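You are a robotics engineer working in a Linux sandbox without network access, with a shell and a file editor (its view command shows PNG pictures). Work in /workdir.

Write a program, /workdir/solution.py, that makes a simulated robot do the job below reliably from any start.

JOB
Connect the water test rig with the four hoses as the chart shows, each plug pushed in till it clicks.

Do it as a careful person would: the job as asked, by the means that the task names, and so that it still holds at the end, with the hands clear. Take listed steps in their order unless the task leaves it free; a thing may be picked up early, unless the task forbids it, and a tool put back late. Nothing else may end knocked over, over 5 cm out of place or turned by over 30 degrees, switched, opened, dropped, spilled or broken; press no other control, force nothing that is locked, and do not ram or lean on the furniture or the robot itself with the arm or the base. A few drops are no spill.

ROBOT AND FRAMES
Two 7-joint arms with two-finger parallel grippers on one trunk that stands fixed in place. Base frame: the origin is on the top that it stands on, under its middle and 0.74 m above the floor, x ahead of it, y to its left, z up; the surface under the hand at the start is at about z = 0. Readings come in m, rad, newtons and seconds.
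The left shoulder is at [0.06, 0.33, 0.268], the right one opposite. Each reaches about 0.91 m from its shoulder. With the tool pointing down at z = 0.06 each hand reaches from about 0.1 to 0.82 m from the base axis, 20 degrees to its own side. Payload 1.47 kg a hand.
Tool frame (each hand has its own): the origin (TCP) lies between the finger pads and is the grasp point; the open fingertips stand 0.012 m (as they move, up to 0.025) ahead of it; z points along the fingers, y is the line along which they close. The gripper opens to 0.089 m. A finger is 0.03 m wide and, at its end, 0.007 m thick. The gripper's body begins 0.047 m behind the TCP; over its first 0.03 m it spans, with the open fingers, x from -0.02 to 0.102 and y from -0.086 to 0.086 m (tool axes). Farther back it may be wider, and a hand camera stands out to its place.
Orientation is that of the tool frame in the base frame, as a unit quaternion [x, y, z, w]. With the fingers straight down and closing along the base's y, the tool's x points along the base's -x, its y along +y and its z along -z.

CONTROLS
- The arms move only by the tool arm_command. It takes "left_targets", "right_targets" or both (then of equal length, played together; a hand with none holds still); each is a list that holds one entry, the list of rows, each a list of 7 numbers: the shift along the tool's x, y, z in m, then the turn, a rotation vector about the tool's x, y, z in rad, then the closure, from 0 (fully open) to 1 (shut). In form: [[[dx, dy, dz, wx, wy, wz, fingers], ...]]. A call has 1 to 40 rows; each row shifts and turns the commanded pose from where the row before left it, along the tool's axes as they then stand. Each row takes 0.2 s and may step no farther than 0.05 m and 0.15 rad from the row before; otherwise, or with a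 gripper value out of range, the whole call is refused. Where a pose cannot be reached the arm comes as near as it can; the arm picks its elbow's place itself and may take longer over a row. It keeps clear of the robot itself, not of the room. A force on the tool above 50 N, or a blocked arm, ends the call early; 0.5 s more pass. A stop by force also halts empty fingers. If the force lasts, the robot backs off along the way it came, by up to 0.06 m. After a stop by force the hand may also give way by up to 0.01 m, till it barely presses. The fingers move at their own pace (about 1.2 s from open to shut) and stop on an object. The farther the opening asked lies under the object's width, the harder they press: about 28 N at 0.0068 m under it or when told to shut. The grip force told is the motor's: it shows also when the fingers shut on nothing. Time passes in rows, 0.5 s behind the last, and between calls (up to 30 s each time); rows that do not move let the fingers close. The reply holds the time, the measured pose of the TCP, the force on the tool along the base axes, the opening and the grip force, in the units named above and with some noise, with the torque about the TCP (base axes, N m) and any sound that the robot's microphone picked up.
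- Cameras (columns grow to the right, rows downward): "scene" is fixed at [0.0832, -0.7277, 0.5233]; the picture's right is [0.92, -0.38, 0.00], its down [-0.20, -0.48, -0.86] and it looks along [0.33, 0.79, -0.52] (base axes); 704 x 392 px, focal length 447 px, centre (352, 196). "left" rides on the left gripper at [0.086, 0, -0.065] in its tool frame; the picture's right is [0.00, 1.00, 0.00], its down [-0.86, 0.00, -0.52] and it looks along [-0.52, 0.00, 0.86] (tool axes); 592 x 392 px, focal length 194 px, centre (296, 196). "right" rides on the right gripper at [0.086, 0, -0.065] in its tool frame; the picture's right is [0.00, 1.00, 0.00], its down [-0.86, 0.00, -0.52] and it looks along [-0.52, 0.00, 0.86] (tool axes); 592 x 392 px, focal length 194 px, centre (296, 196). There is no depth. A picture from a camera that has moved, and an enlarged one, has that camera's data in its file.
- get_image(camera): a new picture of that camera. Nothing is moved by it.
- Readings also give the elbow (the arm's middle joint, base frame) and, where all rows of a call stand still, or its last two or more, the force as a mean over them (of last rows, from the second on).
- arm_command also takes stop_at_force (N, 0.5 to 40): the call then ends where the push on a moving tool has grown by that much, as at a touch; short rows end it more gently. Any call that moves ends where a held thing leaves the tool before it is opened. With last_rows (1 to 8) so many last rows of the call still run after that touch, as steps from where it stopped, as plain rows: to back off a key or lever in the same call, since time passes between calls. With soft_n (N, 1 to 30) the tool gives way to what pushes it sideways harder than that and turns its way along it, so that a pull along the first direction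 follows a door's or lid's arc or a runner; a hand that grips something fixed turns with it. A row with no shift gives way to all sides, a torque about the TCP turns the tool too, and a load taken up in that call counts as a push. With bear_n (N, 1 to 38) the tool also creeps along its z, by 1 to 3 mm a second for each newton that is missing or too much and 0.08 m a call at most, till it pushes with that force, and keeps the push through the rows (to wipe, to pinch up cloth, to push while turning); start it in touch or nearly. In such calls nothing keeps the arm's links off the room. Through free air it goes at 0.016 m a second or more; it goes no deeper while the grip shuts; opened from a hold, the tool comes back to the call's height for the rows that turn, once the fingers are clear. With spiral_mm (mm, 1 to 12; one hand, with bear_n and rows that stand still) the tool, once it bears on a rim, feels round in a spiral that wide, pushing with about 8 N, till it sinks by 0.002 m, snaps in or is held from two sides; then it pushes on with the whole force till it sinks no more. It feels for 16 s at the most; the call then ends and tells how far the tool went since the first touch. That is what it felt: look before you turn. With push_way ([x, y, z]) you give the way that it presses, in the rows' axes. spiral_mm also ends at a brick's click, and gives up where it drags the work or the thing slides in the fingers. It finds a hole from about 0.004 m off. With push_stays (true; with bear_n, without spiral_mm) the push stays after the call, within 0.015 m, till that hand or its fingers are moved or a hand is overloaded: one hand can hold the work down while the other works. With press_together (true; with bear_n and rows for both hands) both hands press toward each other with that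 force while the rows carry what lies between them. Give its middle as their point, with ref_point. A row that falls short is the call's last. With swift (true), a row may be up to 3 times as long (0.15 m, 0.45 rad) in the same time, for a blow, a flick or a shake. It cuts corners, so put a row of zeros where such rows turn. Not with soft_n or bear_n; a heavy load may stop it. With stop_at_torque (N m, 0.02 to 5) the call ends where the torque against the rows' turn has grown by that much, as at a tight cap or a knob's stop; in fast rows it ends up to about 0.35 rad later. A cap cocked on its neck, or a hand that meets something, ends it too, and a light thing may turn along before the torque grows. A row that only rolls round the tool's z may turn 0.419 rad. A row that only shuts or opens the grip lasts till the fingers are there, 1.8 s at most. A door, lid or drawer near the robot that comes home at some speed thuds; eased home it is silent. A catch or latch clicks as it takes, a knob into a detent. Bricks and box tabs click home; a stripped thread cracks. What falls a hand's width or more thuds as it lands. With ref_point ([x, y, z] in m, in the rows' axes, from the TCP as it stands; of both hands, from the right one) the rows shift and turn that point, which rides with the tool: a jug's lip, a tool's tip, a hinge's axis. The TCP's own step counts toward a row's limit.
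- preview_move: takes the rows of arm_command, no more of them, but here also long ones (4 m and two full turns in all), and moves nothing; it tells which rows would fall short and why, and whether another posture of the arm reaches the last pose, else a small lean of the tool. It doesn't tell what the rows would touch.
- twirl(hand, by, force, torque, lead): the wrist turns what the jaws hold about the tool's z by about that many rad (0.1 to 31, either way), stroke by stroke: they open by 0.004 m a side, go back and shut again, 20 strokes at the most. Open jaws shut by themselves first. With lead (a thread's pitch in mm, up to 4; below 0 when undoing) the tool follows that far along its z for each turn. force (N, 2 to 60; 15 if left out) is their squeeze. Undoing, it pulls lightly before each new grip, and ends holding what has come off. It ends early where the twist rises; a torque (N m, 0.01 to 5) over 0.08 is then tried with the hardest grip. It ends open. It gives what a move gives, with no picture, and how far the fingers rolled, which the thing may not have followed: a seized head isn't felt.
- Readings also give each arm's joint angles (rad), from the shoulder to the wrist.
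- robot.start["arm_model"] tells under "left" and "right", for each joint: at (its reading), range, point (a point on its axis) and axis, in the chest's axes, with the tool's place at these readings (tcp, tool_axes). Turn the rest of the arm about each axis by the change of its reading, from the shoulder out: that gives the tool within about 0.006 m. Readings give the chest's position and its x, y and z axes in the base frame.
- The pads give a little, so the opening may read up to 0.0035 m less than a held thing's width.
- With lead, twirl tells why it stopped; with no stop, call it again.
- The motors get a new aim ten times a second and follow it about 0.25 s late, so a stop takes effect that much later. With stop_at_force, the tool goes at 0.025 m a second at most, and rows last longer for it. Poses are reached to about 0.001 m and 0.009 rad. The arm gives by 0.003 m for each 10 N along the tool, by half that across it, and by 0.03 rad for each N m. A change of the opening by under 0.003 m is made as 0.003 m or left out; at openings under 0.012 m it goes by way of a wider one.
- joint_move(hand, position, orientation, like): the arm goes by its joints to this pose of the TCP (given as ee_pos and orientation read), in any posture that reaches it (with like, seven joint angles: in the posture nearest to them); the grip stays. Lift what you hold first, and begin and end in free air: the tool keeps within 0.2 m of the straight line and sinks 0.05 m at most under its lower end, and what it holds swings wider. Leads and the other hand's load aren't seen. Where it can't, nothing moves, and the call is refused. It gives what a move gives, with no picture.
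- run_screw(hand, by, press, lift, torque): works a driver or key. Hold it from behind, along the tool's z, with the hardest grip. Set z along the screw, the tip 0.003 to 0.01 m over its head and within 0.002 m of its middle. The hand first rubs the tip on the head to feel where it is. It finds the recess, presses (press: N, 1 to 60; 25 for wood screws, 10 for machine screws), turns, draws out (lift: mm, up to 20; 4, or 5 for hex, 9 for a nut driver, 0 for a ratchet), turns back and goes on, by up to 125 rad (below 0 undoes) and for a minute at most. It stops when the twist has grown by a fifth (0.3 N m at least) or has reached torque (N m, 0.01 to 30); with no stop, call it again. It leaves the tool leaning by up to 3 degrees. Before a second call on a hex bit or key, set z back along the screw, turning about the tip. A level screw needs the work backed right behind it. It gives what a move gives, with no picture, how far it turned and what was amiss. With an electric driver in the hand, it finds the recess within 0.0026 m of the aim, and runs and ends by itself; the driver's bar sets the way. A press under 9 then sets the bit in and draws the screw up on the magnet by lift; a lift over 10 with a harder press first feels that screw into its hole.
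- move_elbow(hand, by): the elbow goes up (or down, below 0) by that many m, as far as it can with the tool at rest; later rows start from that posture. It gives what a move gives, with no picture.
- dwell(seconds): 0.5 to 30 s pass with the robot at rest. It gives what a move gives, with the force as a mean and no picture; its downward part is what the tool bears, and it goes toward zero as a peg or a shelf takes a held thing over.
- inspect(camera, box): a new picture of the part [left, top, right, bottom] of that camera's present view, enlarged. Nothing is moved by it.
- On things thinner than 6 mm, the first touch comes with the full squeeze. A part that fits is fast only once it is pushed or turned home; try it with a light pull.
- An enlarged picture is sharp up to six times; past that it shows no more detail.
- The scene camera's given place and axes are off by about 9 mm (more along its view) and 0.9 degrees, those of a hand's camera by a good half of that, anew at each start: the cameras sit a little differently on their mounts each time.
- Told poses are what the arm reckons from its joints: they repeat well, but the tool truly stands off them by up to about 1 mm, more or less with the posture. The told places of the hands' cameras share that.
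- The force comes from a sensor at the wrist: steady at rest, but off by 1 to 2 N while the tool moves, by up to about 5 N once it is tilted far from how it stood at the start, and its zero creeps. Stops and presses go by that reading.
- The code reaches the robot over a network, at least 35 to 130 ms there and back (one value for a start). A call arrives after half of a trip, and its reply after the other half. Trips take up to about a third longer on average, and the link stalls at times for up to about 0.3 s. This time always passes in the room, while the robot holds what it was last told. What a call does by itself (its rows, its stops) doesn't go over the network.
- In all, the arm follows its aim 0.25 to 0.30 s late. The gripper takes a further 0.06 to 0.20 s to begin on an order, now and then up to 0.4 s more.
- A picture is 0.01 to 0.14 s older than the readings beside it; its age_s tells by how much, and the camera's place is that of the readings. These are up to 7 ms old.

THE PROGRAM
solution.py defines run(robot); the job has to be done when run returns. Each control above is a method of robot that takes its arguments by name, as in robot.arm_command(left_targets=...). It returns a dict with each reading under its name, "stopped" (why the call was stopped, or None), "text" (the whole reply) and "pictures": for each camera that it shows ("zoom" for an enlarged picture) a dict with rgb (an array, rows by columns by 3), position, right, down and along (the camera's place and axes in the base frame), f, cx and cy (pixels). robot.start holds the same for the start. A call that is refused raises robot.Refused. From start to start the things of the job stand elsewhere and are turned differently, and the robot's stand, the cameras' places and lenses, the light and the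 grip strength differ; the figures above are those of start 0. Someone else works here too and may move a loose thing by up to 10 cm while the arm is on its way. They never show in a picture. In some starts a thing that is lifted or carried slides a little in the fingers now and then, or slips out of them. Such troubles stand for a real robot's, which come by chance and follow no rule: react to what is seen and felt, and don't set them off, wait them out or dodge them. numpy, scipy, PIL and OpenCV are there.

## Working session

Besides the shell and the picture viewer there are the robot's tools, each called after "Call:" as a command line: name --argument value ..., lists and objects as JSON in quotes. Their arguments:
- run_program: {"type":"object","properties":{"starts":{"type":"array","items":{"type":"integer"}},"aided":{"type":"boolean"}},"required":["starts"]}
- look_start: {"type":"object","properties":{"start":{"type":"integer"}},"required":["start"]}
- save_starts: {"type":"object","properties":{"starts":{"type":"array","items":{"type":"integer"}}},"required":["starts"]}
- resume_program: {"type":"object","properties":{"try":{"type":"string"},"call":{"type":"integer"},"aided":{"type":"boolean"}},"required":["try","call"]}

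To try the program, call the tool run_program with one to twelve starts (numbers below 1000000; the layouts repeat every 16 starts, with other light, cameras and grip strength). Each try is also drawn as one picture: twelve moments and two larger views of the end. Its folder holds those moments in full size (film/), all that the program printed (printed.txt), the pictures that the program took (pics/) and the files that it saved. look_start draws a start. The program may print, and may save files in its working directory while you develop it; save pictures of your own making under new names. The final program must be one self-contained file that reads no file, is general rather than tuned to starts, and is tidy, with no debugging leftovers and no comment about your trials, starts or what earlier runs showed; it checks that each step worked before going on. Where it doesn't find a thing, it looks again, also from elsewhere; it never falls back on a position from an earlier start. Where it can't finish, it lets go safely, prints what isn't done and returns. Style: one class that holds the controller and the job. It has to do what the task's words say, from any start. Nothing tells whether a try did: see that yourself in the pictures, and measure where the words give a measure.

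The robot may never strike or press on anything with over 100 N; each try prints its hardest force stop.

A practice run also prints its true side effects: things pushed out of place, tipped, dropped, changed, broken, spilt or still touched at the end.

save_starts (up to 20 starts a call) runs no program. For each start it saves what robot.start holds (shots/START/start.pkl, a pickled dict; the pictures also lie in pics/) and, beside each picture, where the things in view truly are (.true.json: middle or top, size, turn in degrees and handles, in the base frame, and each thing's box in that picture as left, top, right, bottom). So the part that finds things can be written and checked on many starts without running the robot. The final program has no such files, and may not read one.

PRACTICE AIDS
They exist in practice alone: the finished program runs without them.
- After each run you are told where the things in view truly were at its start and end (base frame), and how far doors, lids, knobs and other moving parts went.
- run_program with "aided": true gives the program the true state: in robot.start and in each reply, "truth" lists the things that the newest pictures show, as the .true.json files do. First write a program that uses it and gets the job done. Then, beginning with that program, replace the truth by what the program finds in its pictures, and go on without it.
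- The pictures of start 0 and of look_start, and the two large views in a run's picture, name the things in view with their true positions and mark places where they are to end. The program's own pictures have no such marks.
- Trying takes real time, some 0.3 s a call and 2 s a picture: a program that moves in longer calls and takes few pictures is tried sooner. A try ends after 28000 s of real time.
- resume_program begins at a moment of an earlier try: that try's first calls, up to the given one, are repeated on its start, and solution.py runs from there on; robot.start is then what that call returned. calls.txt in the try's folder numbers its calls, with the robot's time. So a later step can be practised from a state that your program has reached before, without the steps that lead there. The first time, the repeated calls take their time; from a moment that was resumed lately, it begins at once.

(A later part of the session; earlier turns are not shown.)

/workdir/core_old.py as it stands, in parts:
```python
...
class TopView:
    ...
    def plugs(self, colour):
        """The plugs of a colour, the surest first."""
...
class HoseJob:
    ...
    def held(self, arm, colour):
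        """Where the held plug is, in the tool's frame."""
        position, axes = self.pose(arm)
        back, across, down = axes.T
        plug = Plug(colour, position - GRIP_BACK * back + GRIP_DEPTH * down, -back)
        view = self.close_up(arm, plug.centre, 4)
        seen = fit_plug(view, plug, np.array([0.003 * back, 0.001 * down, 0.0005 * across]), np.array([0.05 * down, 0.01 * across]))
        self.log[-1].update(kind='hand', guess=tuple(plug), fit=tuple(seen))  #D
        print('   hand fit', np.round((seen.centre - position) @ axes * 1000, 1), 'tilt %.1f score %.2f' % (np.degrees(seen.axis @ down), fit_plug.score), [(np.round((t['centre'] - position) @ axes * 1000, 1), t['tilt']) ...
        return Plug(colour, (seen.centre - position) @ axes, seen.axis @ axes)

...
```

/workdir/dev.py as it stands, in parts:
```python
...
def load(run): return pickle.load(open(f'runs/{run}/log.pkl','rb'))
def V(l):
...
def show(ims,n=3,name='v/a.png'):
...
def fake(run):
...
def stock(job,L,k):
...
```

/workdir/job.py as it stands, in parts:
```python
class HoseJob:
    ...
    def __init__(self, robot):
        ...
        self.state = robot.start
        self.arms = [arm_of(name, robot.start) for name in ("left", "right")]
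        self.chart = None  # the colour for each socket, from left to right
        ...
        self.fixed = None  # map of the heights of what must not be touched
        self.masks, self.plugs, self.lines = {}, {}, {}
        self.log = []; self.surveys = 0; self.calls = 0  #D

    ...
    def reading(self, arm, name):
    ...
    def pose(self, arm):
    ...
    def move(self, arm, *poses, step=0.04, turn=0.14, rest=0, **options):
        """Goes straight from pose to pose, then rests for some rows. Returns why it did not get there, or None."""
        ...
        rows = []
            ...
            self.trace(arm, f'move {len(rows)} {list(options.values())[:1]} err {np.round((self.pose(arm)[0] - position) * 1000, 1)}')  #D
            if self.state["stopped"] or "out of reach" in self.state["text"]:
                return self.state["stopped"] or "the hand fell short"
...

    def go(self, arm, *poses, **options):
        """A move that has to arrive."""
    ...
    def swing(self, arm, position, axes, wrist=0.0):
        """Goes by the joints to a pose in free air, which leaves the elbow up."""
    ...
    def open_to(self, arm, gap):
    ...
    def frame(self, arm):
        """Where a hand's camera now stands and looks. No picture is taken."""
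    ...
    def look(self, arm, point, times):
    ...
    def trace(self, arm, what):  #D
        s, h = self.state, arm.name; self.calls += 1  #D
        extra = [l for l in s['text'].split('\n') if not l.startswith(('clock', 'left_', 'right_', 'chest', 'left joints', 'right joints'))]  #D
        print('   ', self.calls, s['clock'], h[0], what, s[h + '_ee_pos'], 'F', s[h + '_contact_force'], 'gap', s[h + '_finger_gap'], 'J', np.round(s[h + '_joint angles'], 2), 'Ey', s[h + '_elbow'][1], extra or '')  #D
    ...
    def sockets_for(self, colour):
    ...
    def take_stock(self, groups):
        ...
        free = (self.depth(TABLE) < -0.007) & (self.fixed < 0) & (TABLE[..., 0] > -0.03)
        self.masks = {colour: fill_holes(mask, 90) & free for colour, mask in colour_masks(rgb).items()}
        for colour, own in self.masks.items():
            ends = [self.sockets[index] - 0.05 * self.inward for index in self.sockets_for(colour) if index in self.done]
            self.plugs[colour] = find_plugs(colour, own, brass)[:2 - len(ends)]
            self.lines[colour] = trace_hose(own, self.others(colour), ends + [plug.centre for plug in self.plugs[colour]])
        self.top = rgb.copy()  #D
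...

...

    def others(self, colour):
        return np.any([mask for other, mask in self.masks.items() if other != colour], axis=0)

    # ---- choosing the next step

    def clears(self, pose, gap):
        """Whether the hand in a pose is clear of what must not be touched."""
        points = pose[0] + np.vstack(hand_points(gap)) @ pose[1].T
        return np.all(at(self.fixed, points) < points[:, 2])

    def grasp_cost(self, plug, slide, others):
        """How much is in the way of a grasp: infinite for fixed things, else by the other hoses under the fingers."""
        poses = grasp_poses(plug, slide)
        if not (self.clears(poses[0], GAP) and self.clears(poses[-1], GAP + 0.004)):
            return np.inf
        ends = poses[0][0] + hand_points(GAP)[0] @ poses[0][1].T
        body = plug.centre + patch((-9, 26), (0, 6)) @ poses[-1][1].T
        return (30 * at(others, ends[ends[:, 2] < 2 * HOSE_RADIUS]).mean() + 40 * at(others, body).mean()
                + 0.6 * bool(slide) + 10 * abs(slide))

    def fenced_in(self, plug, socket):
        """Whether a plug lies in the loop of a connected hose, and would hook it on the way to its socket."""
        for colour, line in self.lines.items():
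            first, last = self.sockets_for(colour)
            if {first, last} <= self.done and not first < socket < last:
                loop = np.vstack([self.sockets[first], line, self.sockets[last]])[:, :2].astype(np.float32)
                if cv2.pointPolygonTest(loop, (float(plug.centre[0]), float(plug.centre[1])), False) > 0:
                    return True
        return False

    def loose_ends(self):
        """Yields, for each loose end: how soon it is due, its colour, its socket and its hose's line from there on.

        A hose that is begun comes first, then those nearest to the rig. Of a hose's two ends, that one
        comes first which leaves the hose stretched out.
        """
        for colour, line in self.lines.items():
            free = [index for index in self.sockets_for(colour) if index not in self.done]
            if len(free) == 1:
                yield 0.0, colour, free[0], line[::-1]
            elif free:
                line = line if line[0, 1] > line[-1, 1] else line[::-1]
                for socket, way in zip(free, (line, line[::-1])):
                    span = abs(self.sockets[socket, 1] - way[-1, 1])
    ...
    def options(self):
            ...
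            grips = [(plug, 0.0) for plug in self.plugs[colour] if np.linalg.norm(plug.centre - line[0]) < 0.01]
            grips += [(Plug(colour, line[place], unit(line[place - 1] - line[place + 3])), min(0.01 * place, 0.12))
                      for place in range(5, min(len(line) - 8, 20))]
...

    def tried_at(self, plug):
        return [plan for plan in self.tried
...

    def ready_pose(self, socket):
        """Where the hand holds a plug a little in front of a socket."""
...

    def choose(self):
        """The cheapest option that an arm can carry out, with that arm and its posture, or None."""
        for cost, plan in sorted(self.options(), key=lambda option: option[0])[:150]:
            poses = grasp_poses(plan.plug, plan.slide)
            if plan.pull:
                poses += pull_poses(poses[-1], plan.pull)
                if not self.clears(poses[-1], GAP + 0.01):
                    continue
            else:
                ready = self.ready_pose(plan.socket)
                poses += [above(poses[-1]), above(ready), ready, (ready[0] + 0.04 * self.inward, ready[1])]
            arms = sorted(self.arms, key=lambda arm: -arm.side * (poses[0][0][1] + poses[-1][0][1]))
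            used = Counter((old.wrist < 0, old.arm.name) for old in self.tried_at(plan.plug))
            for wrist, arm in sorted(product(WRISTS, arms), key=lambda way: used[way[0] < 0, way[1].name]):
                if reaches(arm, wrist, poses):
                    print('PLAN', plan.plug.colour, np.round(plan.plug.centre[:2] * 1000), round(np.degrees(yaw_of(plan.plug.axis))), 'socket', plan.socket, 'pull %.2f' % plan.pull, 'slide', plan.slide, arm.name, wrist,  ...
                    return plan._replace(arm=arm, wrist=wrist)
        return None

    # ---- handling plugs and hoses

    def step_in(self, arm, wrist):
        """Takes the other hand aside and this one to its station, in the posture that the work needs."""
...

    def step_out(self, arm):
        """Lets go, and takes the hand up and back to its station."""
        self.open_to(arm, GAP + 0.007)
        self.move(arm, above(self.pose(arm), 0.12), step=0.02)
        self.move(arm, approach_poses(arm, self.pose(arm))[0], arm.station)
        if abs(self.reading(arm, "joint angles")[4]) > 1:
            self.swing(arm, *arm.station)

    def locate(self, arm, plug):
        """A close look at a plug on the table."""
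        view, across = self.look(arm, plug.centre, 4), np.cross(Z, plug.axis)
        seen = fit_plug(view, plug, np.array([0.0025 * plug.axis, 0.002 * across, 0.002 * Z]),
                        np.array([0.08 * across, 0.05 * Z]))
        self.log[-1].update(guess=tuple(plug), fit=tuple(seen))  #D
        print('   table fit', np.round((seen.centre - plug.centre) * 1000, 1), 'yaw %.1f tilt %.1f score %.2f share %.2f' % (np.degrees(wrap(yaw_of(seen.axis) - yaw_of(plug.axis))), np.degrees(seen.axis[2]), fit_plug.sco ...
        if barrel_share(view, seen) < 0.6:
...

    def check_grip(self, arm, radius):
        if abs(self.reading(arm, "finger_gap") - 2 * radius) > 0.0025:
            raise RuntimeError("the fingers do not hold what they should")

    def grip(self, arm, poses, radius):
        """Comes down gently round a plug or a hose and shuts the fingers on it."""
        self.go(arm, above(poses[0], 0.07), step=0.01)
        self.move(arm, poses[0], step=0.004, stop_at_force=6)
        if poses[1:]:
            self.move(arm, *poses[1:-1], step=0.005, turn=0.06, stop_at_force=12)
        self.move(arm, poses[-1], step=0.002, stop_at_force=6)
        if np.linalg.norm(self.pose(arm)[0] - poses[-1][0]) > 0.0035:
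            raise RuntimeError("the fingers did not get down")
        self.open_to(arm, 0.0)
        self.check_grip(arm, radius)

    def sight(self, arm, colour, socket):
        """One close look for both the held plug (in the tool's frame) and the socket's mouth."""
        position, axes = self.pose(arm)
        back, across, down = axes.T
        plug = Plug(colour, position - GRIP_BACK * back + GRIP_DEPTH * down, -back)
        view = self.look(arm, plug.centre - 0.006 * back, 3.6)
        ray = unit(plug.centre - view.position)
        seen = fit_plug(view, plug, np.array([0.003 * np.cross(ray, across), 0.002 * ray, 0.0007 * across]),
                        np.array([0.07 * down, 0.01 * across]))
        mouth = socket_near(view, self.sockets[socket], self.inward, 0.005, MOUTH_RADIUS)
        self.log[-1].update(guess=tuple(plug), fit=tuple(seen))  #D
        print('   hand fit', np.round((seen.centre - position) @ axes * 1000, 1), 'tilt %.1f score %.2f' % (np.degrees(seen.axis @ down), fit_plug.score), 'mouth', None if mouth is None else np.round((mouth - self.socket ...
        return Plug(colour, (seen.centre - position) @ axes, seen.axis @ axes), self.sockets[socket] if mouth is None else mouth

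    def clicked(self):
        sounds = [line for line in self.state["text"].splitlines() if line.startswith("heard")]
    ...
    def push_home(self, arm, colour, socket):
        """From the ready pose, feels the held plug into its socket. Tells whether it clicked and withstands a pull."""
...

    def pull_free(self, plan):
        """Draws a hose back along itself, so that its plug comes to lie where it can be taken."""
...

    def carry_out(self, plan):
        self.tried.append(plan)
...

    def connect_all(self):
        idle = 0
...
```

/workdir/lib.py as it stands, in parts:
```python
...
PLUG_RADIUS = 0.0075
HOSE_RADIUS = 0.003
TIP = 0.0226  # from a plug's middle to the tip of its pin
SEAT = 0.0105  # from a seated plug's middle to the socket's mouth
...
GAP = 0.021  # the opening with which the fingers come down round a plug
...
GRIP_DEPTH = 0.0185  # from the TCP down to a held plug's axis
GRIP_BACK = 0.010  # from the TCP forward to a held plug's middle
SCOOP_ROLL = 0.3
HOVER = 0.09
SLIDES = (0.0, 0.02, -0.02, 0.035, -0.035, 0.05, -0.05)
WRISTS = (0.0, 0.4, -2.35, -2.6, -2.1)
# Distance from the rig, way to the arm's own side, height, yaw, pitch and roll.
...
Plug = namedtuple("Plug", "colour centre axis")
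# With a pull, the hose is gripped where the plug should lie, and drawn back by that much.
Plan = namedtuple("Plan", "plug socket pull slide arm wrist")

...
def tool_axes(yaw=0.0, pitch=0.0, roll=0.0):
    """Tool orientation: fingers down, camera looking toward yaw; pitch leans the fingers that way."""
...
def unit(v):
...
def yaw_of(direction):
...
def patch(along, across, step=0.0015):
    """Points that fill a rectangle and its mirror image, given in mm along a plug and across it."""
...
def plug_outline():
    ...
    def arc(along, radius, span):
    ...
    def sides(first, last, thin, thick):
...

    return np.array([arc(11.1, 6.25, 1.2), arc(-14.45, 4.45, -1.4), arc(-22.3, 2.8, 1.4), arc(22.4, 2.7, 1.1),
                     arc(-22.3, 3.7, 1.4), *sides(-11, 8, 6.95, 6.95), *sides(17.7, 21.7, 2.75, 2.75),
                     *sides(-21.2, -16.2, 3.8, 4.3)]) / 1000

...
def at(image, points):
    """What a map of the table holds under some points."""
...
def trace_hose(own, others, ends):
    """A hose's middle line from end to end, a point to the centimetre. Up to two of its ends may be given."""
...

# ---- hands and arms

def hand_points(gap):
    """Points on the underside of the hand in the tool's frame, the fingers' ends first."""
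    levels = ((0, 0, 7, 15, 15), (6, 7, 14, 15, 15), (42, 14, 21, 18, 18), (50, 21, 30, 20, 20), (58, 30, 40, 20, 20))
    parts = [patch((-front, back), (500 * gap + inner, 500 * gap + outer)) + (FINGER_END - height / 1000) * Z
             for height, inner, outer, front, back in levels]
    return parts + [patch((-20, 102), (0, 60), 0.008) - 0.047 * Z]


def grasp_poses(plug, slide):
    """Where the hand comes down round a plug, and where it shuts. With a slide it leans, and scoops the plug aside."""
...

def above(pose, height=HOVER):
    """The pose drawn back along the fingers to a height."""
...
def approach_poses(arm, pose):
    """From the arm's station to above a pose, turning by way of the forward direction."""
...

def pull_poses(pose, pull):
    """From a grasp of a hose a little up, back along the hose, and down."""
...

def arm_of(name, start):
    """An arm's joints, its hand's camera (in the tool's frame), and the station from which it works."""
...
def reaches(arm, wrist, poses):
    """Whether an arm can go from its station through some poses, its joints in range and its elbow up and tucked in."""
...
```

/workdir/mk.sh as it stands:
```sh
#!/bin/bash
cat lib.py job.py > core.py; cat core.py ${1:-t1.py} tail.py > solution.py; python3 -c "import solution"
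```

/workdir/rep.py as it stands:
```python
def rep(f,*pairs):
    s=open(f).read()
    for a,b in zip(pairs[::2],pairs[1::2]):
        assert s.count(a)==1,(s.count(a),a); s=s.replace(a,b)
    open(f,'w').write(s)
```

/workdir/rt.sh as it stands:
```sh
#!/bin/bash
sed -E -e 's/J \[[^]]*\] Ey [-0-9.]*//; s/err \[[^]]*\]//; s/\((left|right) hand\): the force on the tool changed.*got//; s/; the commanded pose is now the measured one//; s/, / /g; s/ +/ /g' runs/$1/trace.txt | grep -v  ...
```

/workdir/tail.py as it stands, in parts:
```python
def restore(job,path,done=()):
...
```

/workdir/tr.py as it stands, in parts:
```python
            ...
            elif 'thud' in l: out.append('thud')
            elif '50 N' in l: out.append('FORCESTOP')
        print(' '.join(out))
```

```bash
cd /workdir && python3 - <<'E'
from rep import rep
rep('lib.py','GRIP_BACK = 0.010 ','GRIP_BACK = 0.0095 ',
'SLIDES = (0.0, 0.02, -0.02, 0.035, -0.035, 0.05, -0.05)\n','''# How the fingers may slide on the table before they shut: forward along the plug, and across it.
SLIDES = ((0, 0), (0.02, 0), (-0.02, 0), (0.035, 0), (-0.035, 0), (0.05, 0), (-0.05, 0),
          (0, 0.02), (0, -0.02), (0, 0.035), (0, -0.035))
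''',
'TIP = 0.0226','HOSE_SPAN = 0.385  # from a socket to where the other plug of its hose comes to lie\nLOOP_DEPTH = 0.21  # how far a connected hose stands out from the rig\nTIP = 0.0226',
'''# With a pull, the hose is gripped where the plug should lie, and drawn back by that much.
Plan = namedtuple("Plan", "plug socket pull slide arm wrist")''','''End = namedtuple("End", "colour socket line")
# A plan with a goal shifts a hose: its plug then stands for the stretch of hose that is gripped.
Plan = namedtuple("Plan", "plug socket slide goal arm wrist", defaults=(None, None, None))''',
'''arc(11.1, 6.25, 1.2), arc(-14.45, 4.45, -1.4), arc(-22.3, 2.8, 1.4), arc(22.4, 2.7, 1.1),
                     arc(-22.3, 3.7, 1.4), *sides(-11, 8, 6.95, 6.95), *sides(17.7, 21.7, 2.75, 2.75),
                     *sides(-21.2, -16.2, 3.8, 4.3)''','''arc(11.1, 6.4, 1.2), arc(-14.45, 4.55, -1.4), arc(-22.3, 2.85, 1.4), arc(22.4, 2.75, 1.1),
                     arc(-22.3, 3.8, 1.4), *sides(-11, 8, 7.0, 7.0), *sides(17.7, 21.7, 2.8, 2.8),
                     *sides(-21.2, -16.2, 3.9, 4.4)''')
s=open('lib.py').read()
a,b=s.index('def grasp_poses'),s.index('def above')
s=s[:a]+'''def grasp_poses(plug, slide=(0, 0)):
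    """The hand's way from where it comes down to where it shuts on a plug.

    Sliding along the plug, the fingers push other hoses off it. To slide across it they lean, and scoop it aside.
    """
    (forward, aside), yaw = slide, yaw_of(plug.axis)
    upright = tool_axes(yaw)
    place = plug.centre - GRIP_BACK * plug.axis
    place[2] = max(place[2] - 0.005, PLUG_RADIUS)
    last = place + aside * upright[:, 1] + GRIP_DEPTH * Z
    if forward:
        return [(last + forward * upright[:, 0], upright), (last, upright), (last, upright)]
    if not aside:
        return [(last, upright)]
    leaning = tool_axes(yaw, 0.0, -np.sign(aside) * SCOOP_ROLL)
    lowest = (hand_points(GAP) @ leaning.T)[:, 2].min()
    first = place - leaning[:, 2] * (0.0008 - lowest - PLUG_RADIUS) / np.cos(SCOOP_ROLL)
    return [(first, leaning), (first + aside * upright[:, 1], leaning), (last + 0.005 * Z, upright), (last, upright)]


'''+s[b:]
a,b=s.index('def pull_poses'),s.index('def arm_of')
s=s[:a]+'''def lifted(pose):
    """The pose after a grasp: up, and a little back, so that nothing stays lying on the pin."""
    position, axes = above(pose)
    return position + 0.02 * axes[:, 0], axes


def shift_poses(stretch, goal):
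    """From the grasp of a stretch of hose a little up, over to its goal, and down."""
    (start, axes), (finish, goal_axes) = grasp_poses(stretch) + grasp_poses(goal)
    return [(start + 0.008 * Z, axes), (finish + 0.008 * Z, goal_axes), (finish + 0.002 * Z, goal_axes)]


'''+s[b:]
s=s.replace('''# ---- hands and arms
''','''def stretch_of(end, steps):
    """The stretch of hose so many points from an end, in the form of a plug that lies there."""
    return Plug(end.colour, end.line[steps], unit(end.line[max(steps - 1, 0)] - end.line[steps + 3]))


def swung(plug, pivot, angle):
    turn = Rotation.from_euler("z", angle)
    return Plug(plug.colour, pivot + turn.apply(plug.centre - pivot), turn.apply(plug.axis))


# ---- hands and arms
''')
open('lib.py','w').write(s)
rep('lib.py',''' in the tool's frame, the fingers' ends first."""''',''', in the tool's frame."""''',
'    return parts + [patch((-20, 102), (0, 60), 0.008) - 0.047 * Z]','    return np.vstack(parts + [patch((-20, 102), (0, 60), 0.008) - 0.047 * Z])',
'500 * gap + outer)) + (FINGER','500 * gap + outer), 0.004) + (FINGER')

s=open('job.py').read()
a,b=s.index('    # ---- choosing the next step'),s.index('    def connect_all')
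mid=s[a:b]
def keep(x,y): return mid[mid.index(x):mid.index(y)]
s=s[:a]+'''    # ---- choosing the next step

    def clears(self, pose, gap):
        """Whether the hand in a pose is clear of what must not be touched."""
        points = pose[0] + hand_points(gap) @ pose[1].T
        return np.all(at(self.fixed, points) < points[:, 2])

    def crowding(self, colour, pose):
        """The shares of the room between the fingers, and of that under them, that other hoses take up."""
        return np.array([at(self.others[colour], pose[0] + patch((-19, 19), across) @ pose[1].T).mean()
                         for across in ((0, 6), (9, 19))])

    def fenced_in(self, place, socket):
        """Whether a place lies in the loop of a connected hose that a plug would hook on its way to a socket."""
        for colour, line in self.lines.items():
            first, last = self.sockets_for(colour)
            if {first, last} <= self.done and not first < socket < last:
                loop = np.vstack([self.sockets[first], line, self.sockets[last]])[:, :2].astype(np.float32)
                if cv2.pointPolygonTest(loop, (float(place[0]), float(place[1])), False) > 0:
                    return True
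        return False

    def grasp_cost(self, plug, slide, socket):
        """How much is in the way of a plug's grasp."""
        poses = grasp_poses(plug, slide)
        if not (self.clears(poses[0], GAP) and self.clears(poses[-1], GAP + 0.004)):
            return np.inf
        return (self.crowding(plug.colour, poses[0]) @ (40, 6) + self.crowding(plug.colour, poses[-1]) @ (6, 1)
                + 8 * self.fenced_in(poses[0][0], socket) + np.abs(slide) @ (20, 100))

    def place_cost(self, plug, socket):
        """How hard a plug would be to take if it lay in some place."""
        room = min(np.linalg.norm((plug.centre - arm.points[0])[:2]) for arm in self.arms)
        return min(self.grasp_cost(plug, slide, socket) for slide in SLIDES) + 200 * max(0.175 - room, 0)

    def loose_ends(self):
        """Yields each loose end, with its socket and its hose's line from there on."""
        for colour, line in self.lines.items():
            free = [index for index in self.sockets_for(colour) if index not in self.done]
            if len(free) == 1 or line[0, 1] < line[-1, 1]:
                line = line[::-1]
            if len(line) > 10:
                yield from (End(colour, socket, way) for socket, way in zip(free, (line, line[::-1])))

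    def trailing(self, end):
        """Where a hose's other plug comes to lie if this end goes in first, and how far that is a push, not a drag."""
        other = end._replace(line=end.line[::-1])
        slack = HOSE_SPAN - np.linalg.norm(other.line[:-3] - self.sockets[end.socket], axis=1)
        plug, push = stretch_of(other, np.argmax(slack > 0)), max(slack[0], 0)
        return plug._replace(centre=plug.centre + push * plug.axis), push

    def order_cost(self, end, ends):
        """How far down the list an end comes.

        A hose that is begun comes first, then those nearest to the rig. The first end of a hose should drag the
        second to a good place, and the hose's loop should not come to lie round another hose's second end.
        """
        first, last = self.sockets_for(end.colour)
        if {first, last} & self.done:
            return 0.0
        plug, push = self.trailing(end)
        cost = 5 - 30 * self.depth(end.line).mean() + 80 * push + min(self.place_cost(plug, first + last - end.socket), 12) / 3
        middle, half = self.sockets[[first, last], 1].mean(), (self.sockets[first, 1] - self.sockets[last, 1]) / 2
        for other in ends:
            plug, push = self.trailing(other)
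            low, high = self.sockets_for(other.colour)
            inside = np.hypot(self.depth(plug.centre) / LOOP_DEPTH, (plug.centre[1] - middle) / half) < 1.1
            cost += 4 * ((high < first or last < low) and inside and push < 0.03)
        return cost

    def shifts(self, end):
        """Yields the ways to shift a hose so that its plug comes free, each with its cost.

        The hose is drawn back along itself. Once its other end is in, it is also swung about that, away from the rig.
        """
        anchored, pivot = bool(set(self.sockets_for(end.colour)) & self.done), end.line[-1]
        away = np.sign(end.line[0, 1] - pivot[1])
        motions = product((0, 4, 8), away * np.array([0, 0.15, 0.3])) if anchored else product((4, 7, 10, 13), [0])
        stretches = [stretch_of(end, steps) for steps in range(5, min(len(end.line) - 7, 19 if anchored else 99))]
        for steps, angle in motions:
            if not (steps or angle) or steps + 3 >= len(end.line):
                continue
            plug = swung(stretch_of(end, steps), pivot, angle)
            spring = 10 * anchored * max(plug.axis @ self.inward - 0.25, 0)
            cost = 2.5 + 0.08 * steps + 2 * abs(angle) + self.place_cost(plug, end.socket) + spring
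            for number, stretch in enumerate(stretches):
                goal = swung(stretch._replace(centre=stretch.centre - 0.01 * steps * stretch.axis), pivot, angle)
                start, _, finish = shift_poses(stretch, goal)
                if self.clears(grasp_poses(stretch)[0], GAP + 0.004) and self.clears(finish, GAP + 0.01):
                    passed = [((start[0] + finish[0]) / 2, start[1]), finish]
                    yield (cost + (0.06 if anchored else 0.01) * number + self.crowding(end.colour, start) @ (40, 40)
                           + sum(self.crowding(end.colour, pose) @ (3, 3) for pose in passed),
                           Plan(stretch, end.socket, (0, 0), goal))

    def options(self):
        """Yields the ways to go on, each with its cost. What has been tried in the same place costs more."""
        ends = list(self.loose_ends())
        for end in ends:
            due = self.order_cost(end, ends)
            print('   cost', end.colour, end.socket, '%.1f' % due, [np.round([self.grasp_cost(p, s, end.socket) for s in SLIDES], 1) for p in self.plugs[end.colour] if np.linalg.norm(p.centre - end.line[0]) < 0.01])  #D
            grasps = [(self.grasp_cost(plug, slide, end.socket), Plan(plug, end.socket, slide))
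                      for plug in self.plugs[end.colour] if np.linalg.norm(plug.centre - end.line[0]) < 0.01
                      for slide in SLIDES]
            shifted = sum(old.socket == end.socket and old.goal is not None for old in self.tried)
            for cost, plan in grasps + [(cost + 0.7 * shifted, plan) for cost, plan in self.shifts(end)]:
                if cost < 20:
                    yield due + cost + sum(0.5 + 1.5 * (old.slide == plan.slide) for old in self.tried_at(plan.plug)), plan

'''+keep('    def tried_at','    def choose')+'''    def choose(self):
        """The cheapest option that an arm can carry out, with that arm and its posture, or None."""
        for cost, plan in sorted(self.options(), key=lambda option: option[0])[:200]:
            poses, ready = grasp_poses(plan.plug, plan.slide), self.ready_pose(plan.socket)
            if plan.goal:
                poses += shift_poses(plan.plug, plan.goal)
            else:
                poses += [lifted(poses[-1]), above(ready), ready, (ready[0] + 0.04 * self.inward, ready[1])]
            arms = sorted(self.arms, key=lambda arm: -arm.side * (poses[0][0][1] + poses[-1][0][1]))
            used = Counter((old.wrist < 0, old.arm.name) for old in self.tried_at(plan.plug))
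            for wrist, arm in sorted(product(WRISTS, arms), key=lambda way: used[way[0] < 0, way[1].name]):
                if reaches(arm, wrist, poses):
                    print('PLAN', plan.plug.colour, *[f'[{p.centre[0] * 1000:.0f} {p.centre[1] * 1000:.0f} {np.degrees(yaw_of(p.axis)):.0f}]' for p in (plan.plug, plan.goal) if p], 'socket', plan.socket, 'comb%.0f' % (plan.slide[0] * 1000) if plan.slide[0] else 'scoop%.0f' % (plan.slide[1] * 1000) if plan.slide[1] else '', arm.name[0].upper() + 'f' * (wrist < 0), 'cost %.1f' % cost, 'call', self.calls)  #D
                    return plan._replace(arm=arm, wrist=wrist)
        return None

    # ---- handling plugs and hoses

'''+keep('    def step_in','    def step_out')+'''    def step_out(self, arm):
        """Lets go, and takes the hand up and back to its station. A hose that hangs on a finger is stripped off."""
        self.open_to(arm, GAP + 0.004)
        start = above(self.pose(arm), 0.12)
        for sway in (0.5, -0.5, 0.9, -0.9):
            stopped = self.move(arm, start, approach_poses(arm, start)[0], arm.station, step=0.02, stop_at_force=5)
            if not stopped or "force" not in stopped:
                break
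            print('NOTE caught', self.reading(arm, 'contact_force')); self.look(arm, self.pose(arm)[0], 2)  #D
            place = start[0] - (self.depth(start[0]) + 0.1) * self.inward
            self.move(arm, above((place, tool_axes(sway)), 0.075), step=0.02, stop_at_force=8)
        if abs(self.reading(arm, "joint angles")[4]) > 1:
            self.swing(arm, *arm.station)

'''+keep('    def locate','    def check_grip')+'''    def check_grip(self, arm, radius):
        if abs(self.reading(arm, "finger_gap") - 2 * radius) > 0.002:
            raise RuntimeError("the fingers do not hold what they should")

    def grip(self, arm, poses, radius):
        """Comes down gently round a plug or a hose, as far as the fingers get, and shuts them on it."""
        self.go(arm, above(poses[0], 0.07), step=0.01)
        self.move(arm, poses[0], step=0.004, stop_at_force=6)
        if poses[1:]:
            raised = max(self.pose(arm)[0][2] - poses[0][0][2] + 0.0005, 0) * Z
            self.move(arm, *[(position + raised, axes) for position, axes in poses[1:-1]],
                      step=0.005, turn=0.06, stop_at_force=12)
        self.move(arm, poses[-1], step=0.002, stop_at_force=6)
        print('   down', np.round((self.pose(arm)[0] - poses[-1][0]) * 1000, 1))  #D
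        if np.linalg.norm(self.pose(arm)[0] - poses[-1][0]) > 0.011:
            raise RuntimeError("the fingers did not get down")
        self.open_to(arm, 0.0)
        self.check_grip(arm, radius)

    def sight(self, arm, held, socket):
        """One close look for both the held plug (given and returned in the tool's frame) and the socket's mouth."""
        position, axes = self.pose(arm)
        back, across, down = axes.T
        plug = Plug(held.colour, position + axes @ held.centre, axes @ held.axis)
        view = self.look(arm, plug.centre - 0.006 * back, 3.6)
'''+keep('        ray = unit(plug.centre','    def clicked').replace("Plug(colour,","Plug(held.colour,").replace("== colour +","== held.colour +")+'''    def push_home(self, arm, held, socket):
        """From the ready pose, pushes the held plug into its socket. Tells whether it clicked and stood a light pull."""
        held, mouth = self.sight(arm, held, socket)
        tilt = held.axis[2] - np.clip(held.axis[2], -0.04, 0.02)
        axes = tool_axes(yaw_of(self.inward), np.clip(tilt, -0.15, 0.25))
        touch = mouth - axes @ (held.centre + TIP * held.axis)

        def push(way, force):
            return self.move(arm, (self.pose(arm)[0] + way * self.inward, self.pose(arm)[1]), step=0.001, stop_at_force=force)

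        def clicked():
            return any("snap" in sound or "click" in sound for sound in self.sounds)

        for distance in (0.012, 0.004):
            self.move(arm, (touch - distance * self.inward, axes), step=0.004, stop_at_force=10)
        self.sounds.clear()
        push(0.03, 10)
        print('   first', np.round((self.pose(arm)[0] - touch)[0] * 1000, 1))  #D
        if not clicked() and (self.pose(arm)[0] - touch) @ self.inward < 0.004:
            self.move(arm, rest=2, bear_n=10, spiral_mm=6, push_way=(self.inward @ axes).tolist())
            print('NOTE spiral', np.round((self.pose(arm)[0] - touch) * 1000, 1))  #D
        for force in (24, 32):
            if not clicked():
                push(0.025, force)
                if force > 30: print('NOTE hard')  #D
        print('   pushed', np.round((self.pose(arm)[0] - touch) * 1000, 1), clicked())  #D
        return clicked() and bool(push(-0.008, 4)) and not any("pop" in sound for sound in self.sounds)

    def plug_in(self, plan):
        """Takes a plug to its socket and pushes it home. One that will not go in is laid back."""
        arm, ready, plug = plan.arm, self.ready_pose(plan.socket), self.locate(plan.arm, plan.plug)
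        self.grip(arm, grasp_poses(plug, plan.slide), PLUG_RADIUS)
        grasp = self.pose(arm)
        depth = grasp[0][2] - max(plug.centre[2] - 0.002, PLUG_RADIUS)
        held = Plug(plug.colour, depth * Z - GRIP_BACK * X, -X)
        try:
            self.go(arm, lifted(grasp), above(ready), step=0.02, turn=0.1, stop_at_force=12)
            for _ in range(3):
                self.go(arm, ready, step=0.005, rest=1, stop_at_force=15)
                self.check_grip(arm, PLUG_RADIUS)
                if self.push_home(arm, held, plan.socket):
                    self.done.add(plan.socket)
                    return
                position, axes = self.pose(arm)
                self.go(arm, (position - 0.02 * self.inward, axes), step=0.002, stop_at_force=30)
            raise RuntimeError("the plug did not go in")
        except RuntimeError:
            if self.reading(arm, "finger_gap") > HOSE_RADIUS:
                self.move(arm, above(self.pose(arm)), above(grasp), step=0.02, turn=0.1, stop_at_force=15)
                self.move(arm, above(self.pose(arm), grasp[0][2] + 0.002), step=0.005, stop_at_force=5)
            raise

    def shift_hose(self, plan):
        self.grip(plan.arm, grasp_poses(plan.plug), HOSE_RADIUS)
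        self.move(plan.arm, *shift_poses(plan.plug, plan.goal), step=0.005, stop_at_force=8)

'''+mid[mid.index('    def carry_out'):].replace('plan.pull','plan.goal').replace('pull_free','shift_hose')+s[b:]
open('job.py','w').write(s)
rep('job.py','''    def others(self, colour):
        return np.any([mask for other, mask in self.masks.items() if other != colour], axis=0)

''','',
'self.masks, self.plugs, self.lines = {}, {}, {}','self.plugs, self.lines, self.others = {}, {}, {}  # by colour: loose plugs, hose, map of the other hoses',
'        self.masks = {colour: fill','        masks = {colour: fill','in self.masks.items():','in masks.items():',
'            self.lines[colour] = trace_hose(own, self.others(colour),','            self.others[colour] = np.any([mask for mask in masks.values() if mask is not own], axis=0)\n            self.lines[colour] = trace_hose(own, self.others[colour],',
'''        self.arms = [arm_of''','''        self.sounds = []
        self.arms = [arm_of''',
'''            if self.state["stopped"] or "out of''','''            self.sounds += [line for line in self.state["text"].splitlines() if line.startswith("heard")]
            if self.state["stopped"] or "out of''',
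"'right joints'))]","'right joints', 'stops so far'))]")
rep('tr.py',"elif '50 N' in l","elif 'passed its limit' in l","            elif 'pushed' in l: out.append('p'+re.sub(r'\\s+',' ',l.split('pushed ')[1]).replace(' True','').replace('[ ','['))\n",
"""            elif 'pushed' in l: out.append('p'+l.split('[')[1].split()[0]+('' if 'True' in l else ' NOCLICK'))
            elif l.startswith('   first'): out.append('f'+l.split()[1])
            elif l.startswith('   down'):
                d=[float(v) for v in l[l.index('[')+1:-1].split()]
                if max(map(abs,d))>2: out.append('down%.0f,%.0f,%.0f'%tuple(d))
""")
E
cat > t2.py <<'E'
def test(job,robot):
    restore(job,'/workdir/runs/016_start23/job.pkl',(7,0,3,1,4,6,5))
    job.step_out(job.arms[0])
    job.look(job.arms[0],job.pose(job.arms[0])[0],2)
E
./mk.sh t2.py
cat > o1.py <<'E'
from dev import *
import time
for run,ks in zip(sys.argv[1::2],sys.argv[2::2]):
    L=load(run); job=fake(run)
    for k in ks.split(','):
        t=time.time(); stock(job,L,int(k)); t1=time.time(); print(run,k,end=' '); job.choose()
E
python3 o1.py 016_start16 0,2,5,13 016_start23 0,1,9 016_start26 1,2,23 016_start19 6 | grep -v '   plug' | cut -c1-120 > /tmp/o.txt; grep -E -o 'PLAN.*' /tmp/o.txt
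```

```text
PLAN yellow [295 -251 -96] socket 6  R cost 7.6 call 0
PLAN red [238 -275 -91] socket 7  Rf cost 9.1 call 0
PLAN red [239 103 78] socket 5 comb50 L cost 2.5 call 0
PLAN green [194 -164 -87] socket 4 comb50 R cost 2.5 call 0
PLAN yellow [301 -154 -100] socket 6  R cost 8.7 call 0
PLAN blue [278 240 90] socket 0  L cost 9.3 call 0
PLAN yellow [249 140 73] [156 63 90] socket 2  L cost 5.6 call 0
PLAN yellow [262 165 63] socket 2 comb-20 L cost 1.0 call 0
PLAN yellow [249 115 50] socket 2 comb-20 L cost 0.8 call 0
PLAN green [146 105 91] [148 -25 91] socket 1  L cost 15.4 call 0
PLAN blue [266 88 89] [265 48 89] socket 0  L cost 20.8 call 0
```

Call:
resume_program --try "016_start23" --call 352

```text
start 23: the program ran to its end; ended at 534 s after 6 calls; force stops 0; side effects: none; picture: runs/019_start23/film.png
truly, at the start (base frame, m): blue hose middle [0.282, 0.02, 0.004]; blue hose plug middle [0.277, 0.244, 0.008], turned -176.0 degrees; blue hose plug middle [0.288, -0.205, 0.008], turned 6.0 degrees; green hose middle [0.199, -0.037, 0.004]; green hose plug middle [0.176, 0.186, 0.008], turned -173.0 degrees; green hose plug middle [0.221, -0.261, 0.008], turned -176.0 degrees; yellow hose middle [0.324, 0.067, 0.006]; yellow hose plug middle [0.34, 0.29, 0.008], turned -5.0 degrees; yellow hose plug middle [0.302, -0.157, 0.008], turned -30.0 degrees; red hose middle [0.327, -0.037, 0.006]; red hose plug middle [0.358, 0.182, 0.008], turned 91.0 degrees; red hose plug middle [0.341, -0.259, 0.008], turned 170.0 degrees; hose chart middle [0.607, 0.087, 0.133], turned -97.0 degrees; blue button middle [0.243, -0.37, 0.019], turned -90.0 degrees; display module middle [0.307, -0.397, 0.015], turned -90.0 degrees; red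 button middle [0.243, -0.415, 0.019], turned -90.0 degrees
truly, at the end (base frame, m): blue hose middle [0.261, 0.144, 0.023]; blue hose plug middle [0.365, 0.271, 0.038], turned 107.0 degrees; blue hose plug middle [0.365, 0.028, 0.038], turned -93.0 degrees; green hose middle [0.257, 0.079, 0.025]; green hose plug middle [0.365, 0.188, 0.038], turned 92.0 degrees; green hose plug middle [0.365, -0.032, 0.038], turned -94.0 degrees; yellow hose middle [0.223, -0.067, 0.014]; yellow hose plug middle [0.223, 0.135, 0.008], turned 168.0 degrees; yellow hose plug middle [0.363, -0.188, 0.038], turned 90.0 degrees; red hose middle [0.285, -0.163, 0.033]; red hose plug middle [0.365, -0.108, 0.038], turned -92.0 degrees; red hose plug middle [0.365, -0.258, 0.038], turned -95.0 degrees; display module middle [0.307, -0.397, 0.015], turned -90.0 degrees; blue button middle [0.243, -0.37, 0.019], turned -90.0 degrees; red button middle [0.243, -0.415, 0.019], turned -90.0 degrees; buzzer middle [0.307, -0.46, 0.014], turned -90.0 degrees
```

```bash
cd /workdir && ./rt.sh 019_start23; python3 -c "
from dev import *
show([V(l).rgb for l in load('019_start23')][:3])"
```

```text
 1 521.3 l move 1 [] [0.2322 0.0829 0.0299] F [0.9 1.7 0.2] gap 0.0248 
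 2 525.6 l move 11 [5] [0.2326 0.0834 0.1119] F [3.4 1.0 -2.2] gap 0.0244 ["stopped in row 5 "]
NOTE caught [ 3.4 1. -2.2]
 4 528.7 l move 6 [8] [0.2745 0.0826 0.0742] F [-0.3 0.1 0.0] gap 0.0248 
 5 534.2 l move 12 [5] [0.1903 0.11 0.1197] F [-0.3 0.2 -1.1] gap 0.0248 
```

```bash
cd /workdir && ./mk.sh && wc -l lib.py job.py solution.py && cat t1.py tail.py mk.sh && ls runs | tail -5
```

```text
   501 lib.py
   520 job.py
  1046 solution.py
  2067 total
def test(job,robot):
    job.run()


def restore(job,path,done=()):
    import pickle
    d=pickle.load(open(path,'rb'))
    job.chart,job.sockets,job.inward,job.done=d['chart'],d['sockets'],d['inward'],set(done)
    for a in job.arms:
        a.correction,c=d['arms'][a.name]; a.camera=View(*c); a.closure=1-job.reading(a,'finger_gap')/0.0888 if job.reading(a,'gripper_force')<5 else 1.0; a.closure=float(np.clip(a.closure,0,1))
def run(robot):
    import pickle,sys,traceback
    np.set_printoptions(precision=4,suppress=True,linewidth=170)
    if 'arm_model' not in robot.start or 'left' not in robot.start.get('pictures',{}):
        s=pickle.load(open('/workdir/shots/0/start.pkl','rb'))
        if 'left_ee_pos' not in robot.start: robot.start.update(robot.dwell(seconds=0.5))
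        robot.start['arm_model']=s['arm_model']; robot.start['pictures']=s['pictures']
    job=HoseJob(robot)
    out=sys.stdout; sys.stdout=open('trace.txt','w')
    try:
        test(job,robot)
    finally:
        sys.stdout.close(); sys.stdout=out
        pickle.dump(job.log,open('log.pkl','wb'))
        pickle.dump(dict(chart=job.chart,sockets=job.sockets,inward=job.inward,arms={a.name:(a.correction,tuple(a.camera)) for a in job.arms}),open('job.pkl','wb'))
#!/bin/bash
cat lib.py job.py > core.py; cat core.py ${1:-t1.py} tail.py > solution.py; python3 -c "import solution"
016_start23
016_start26
017_start19
018_start19
019_start23
```

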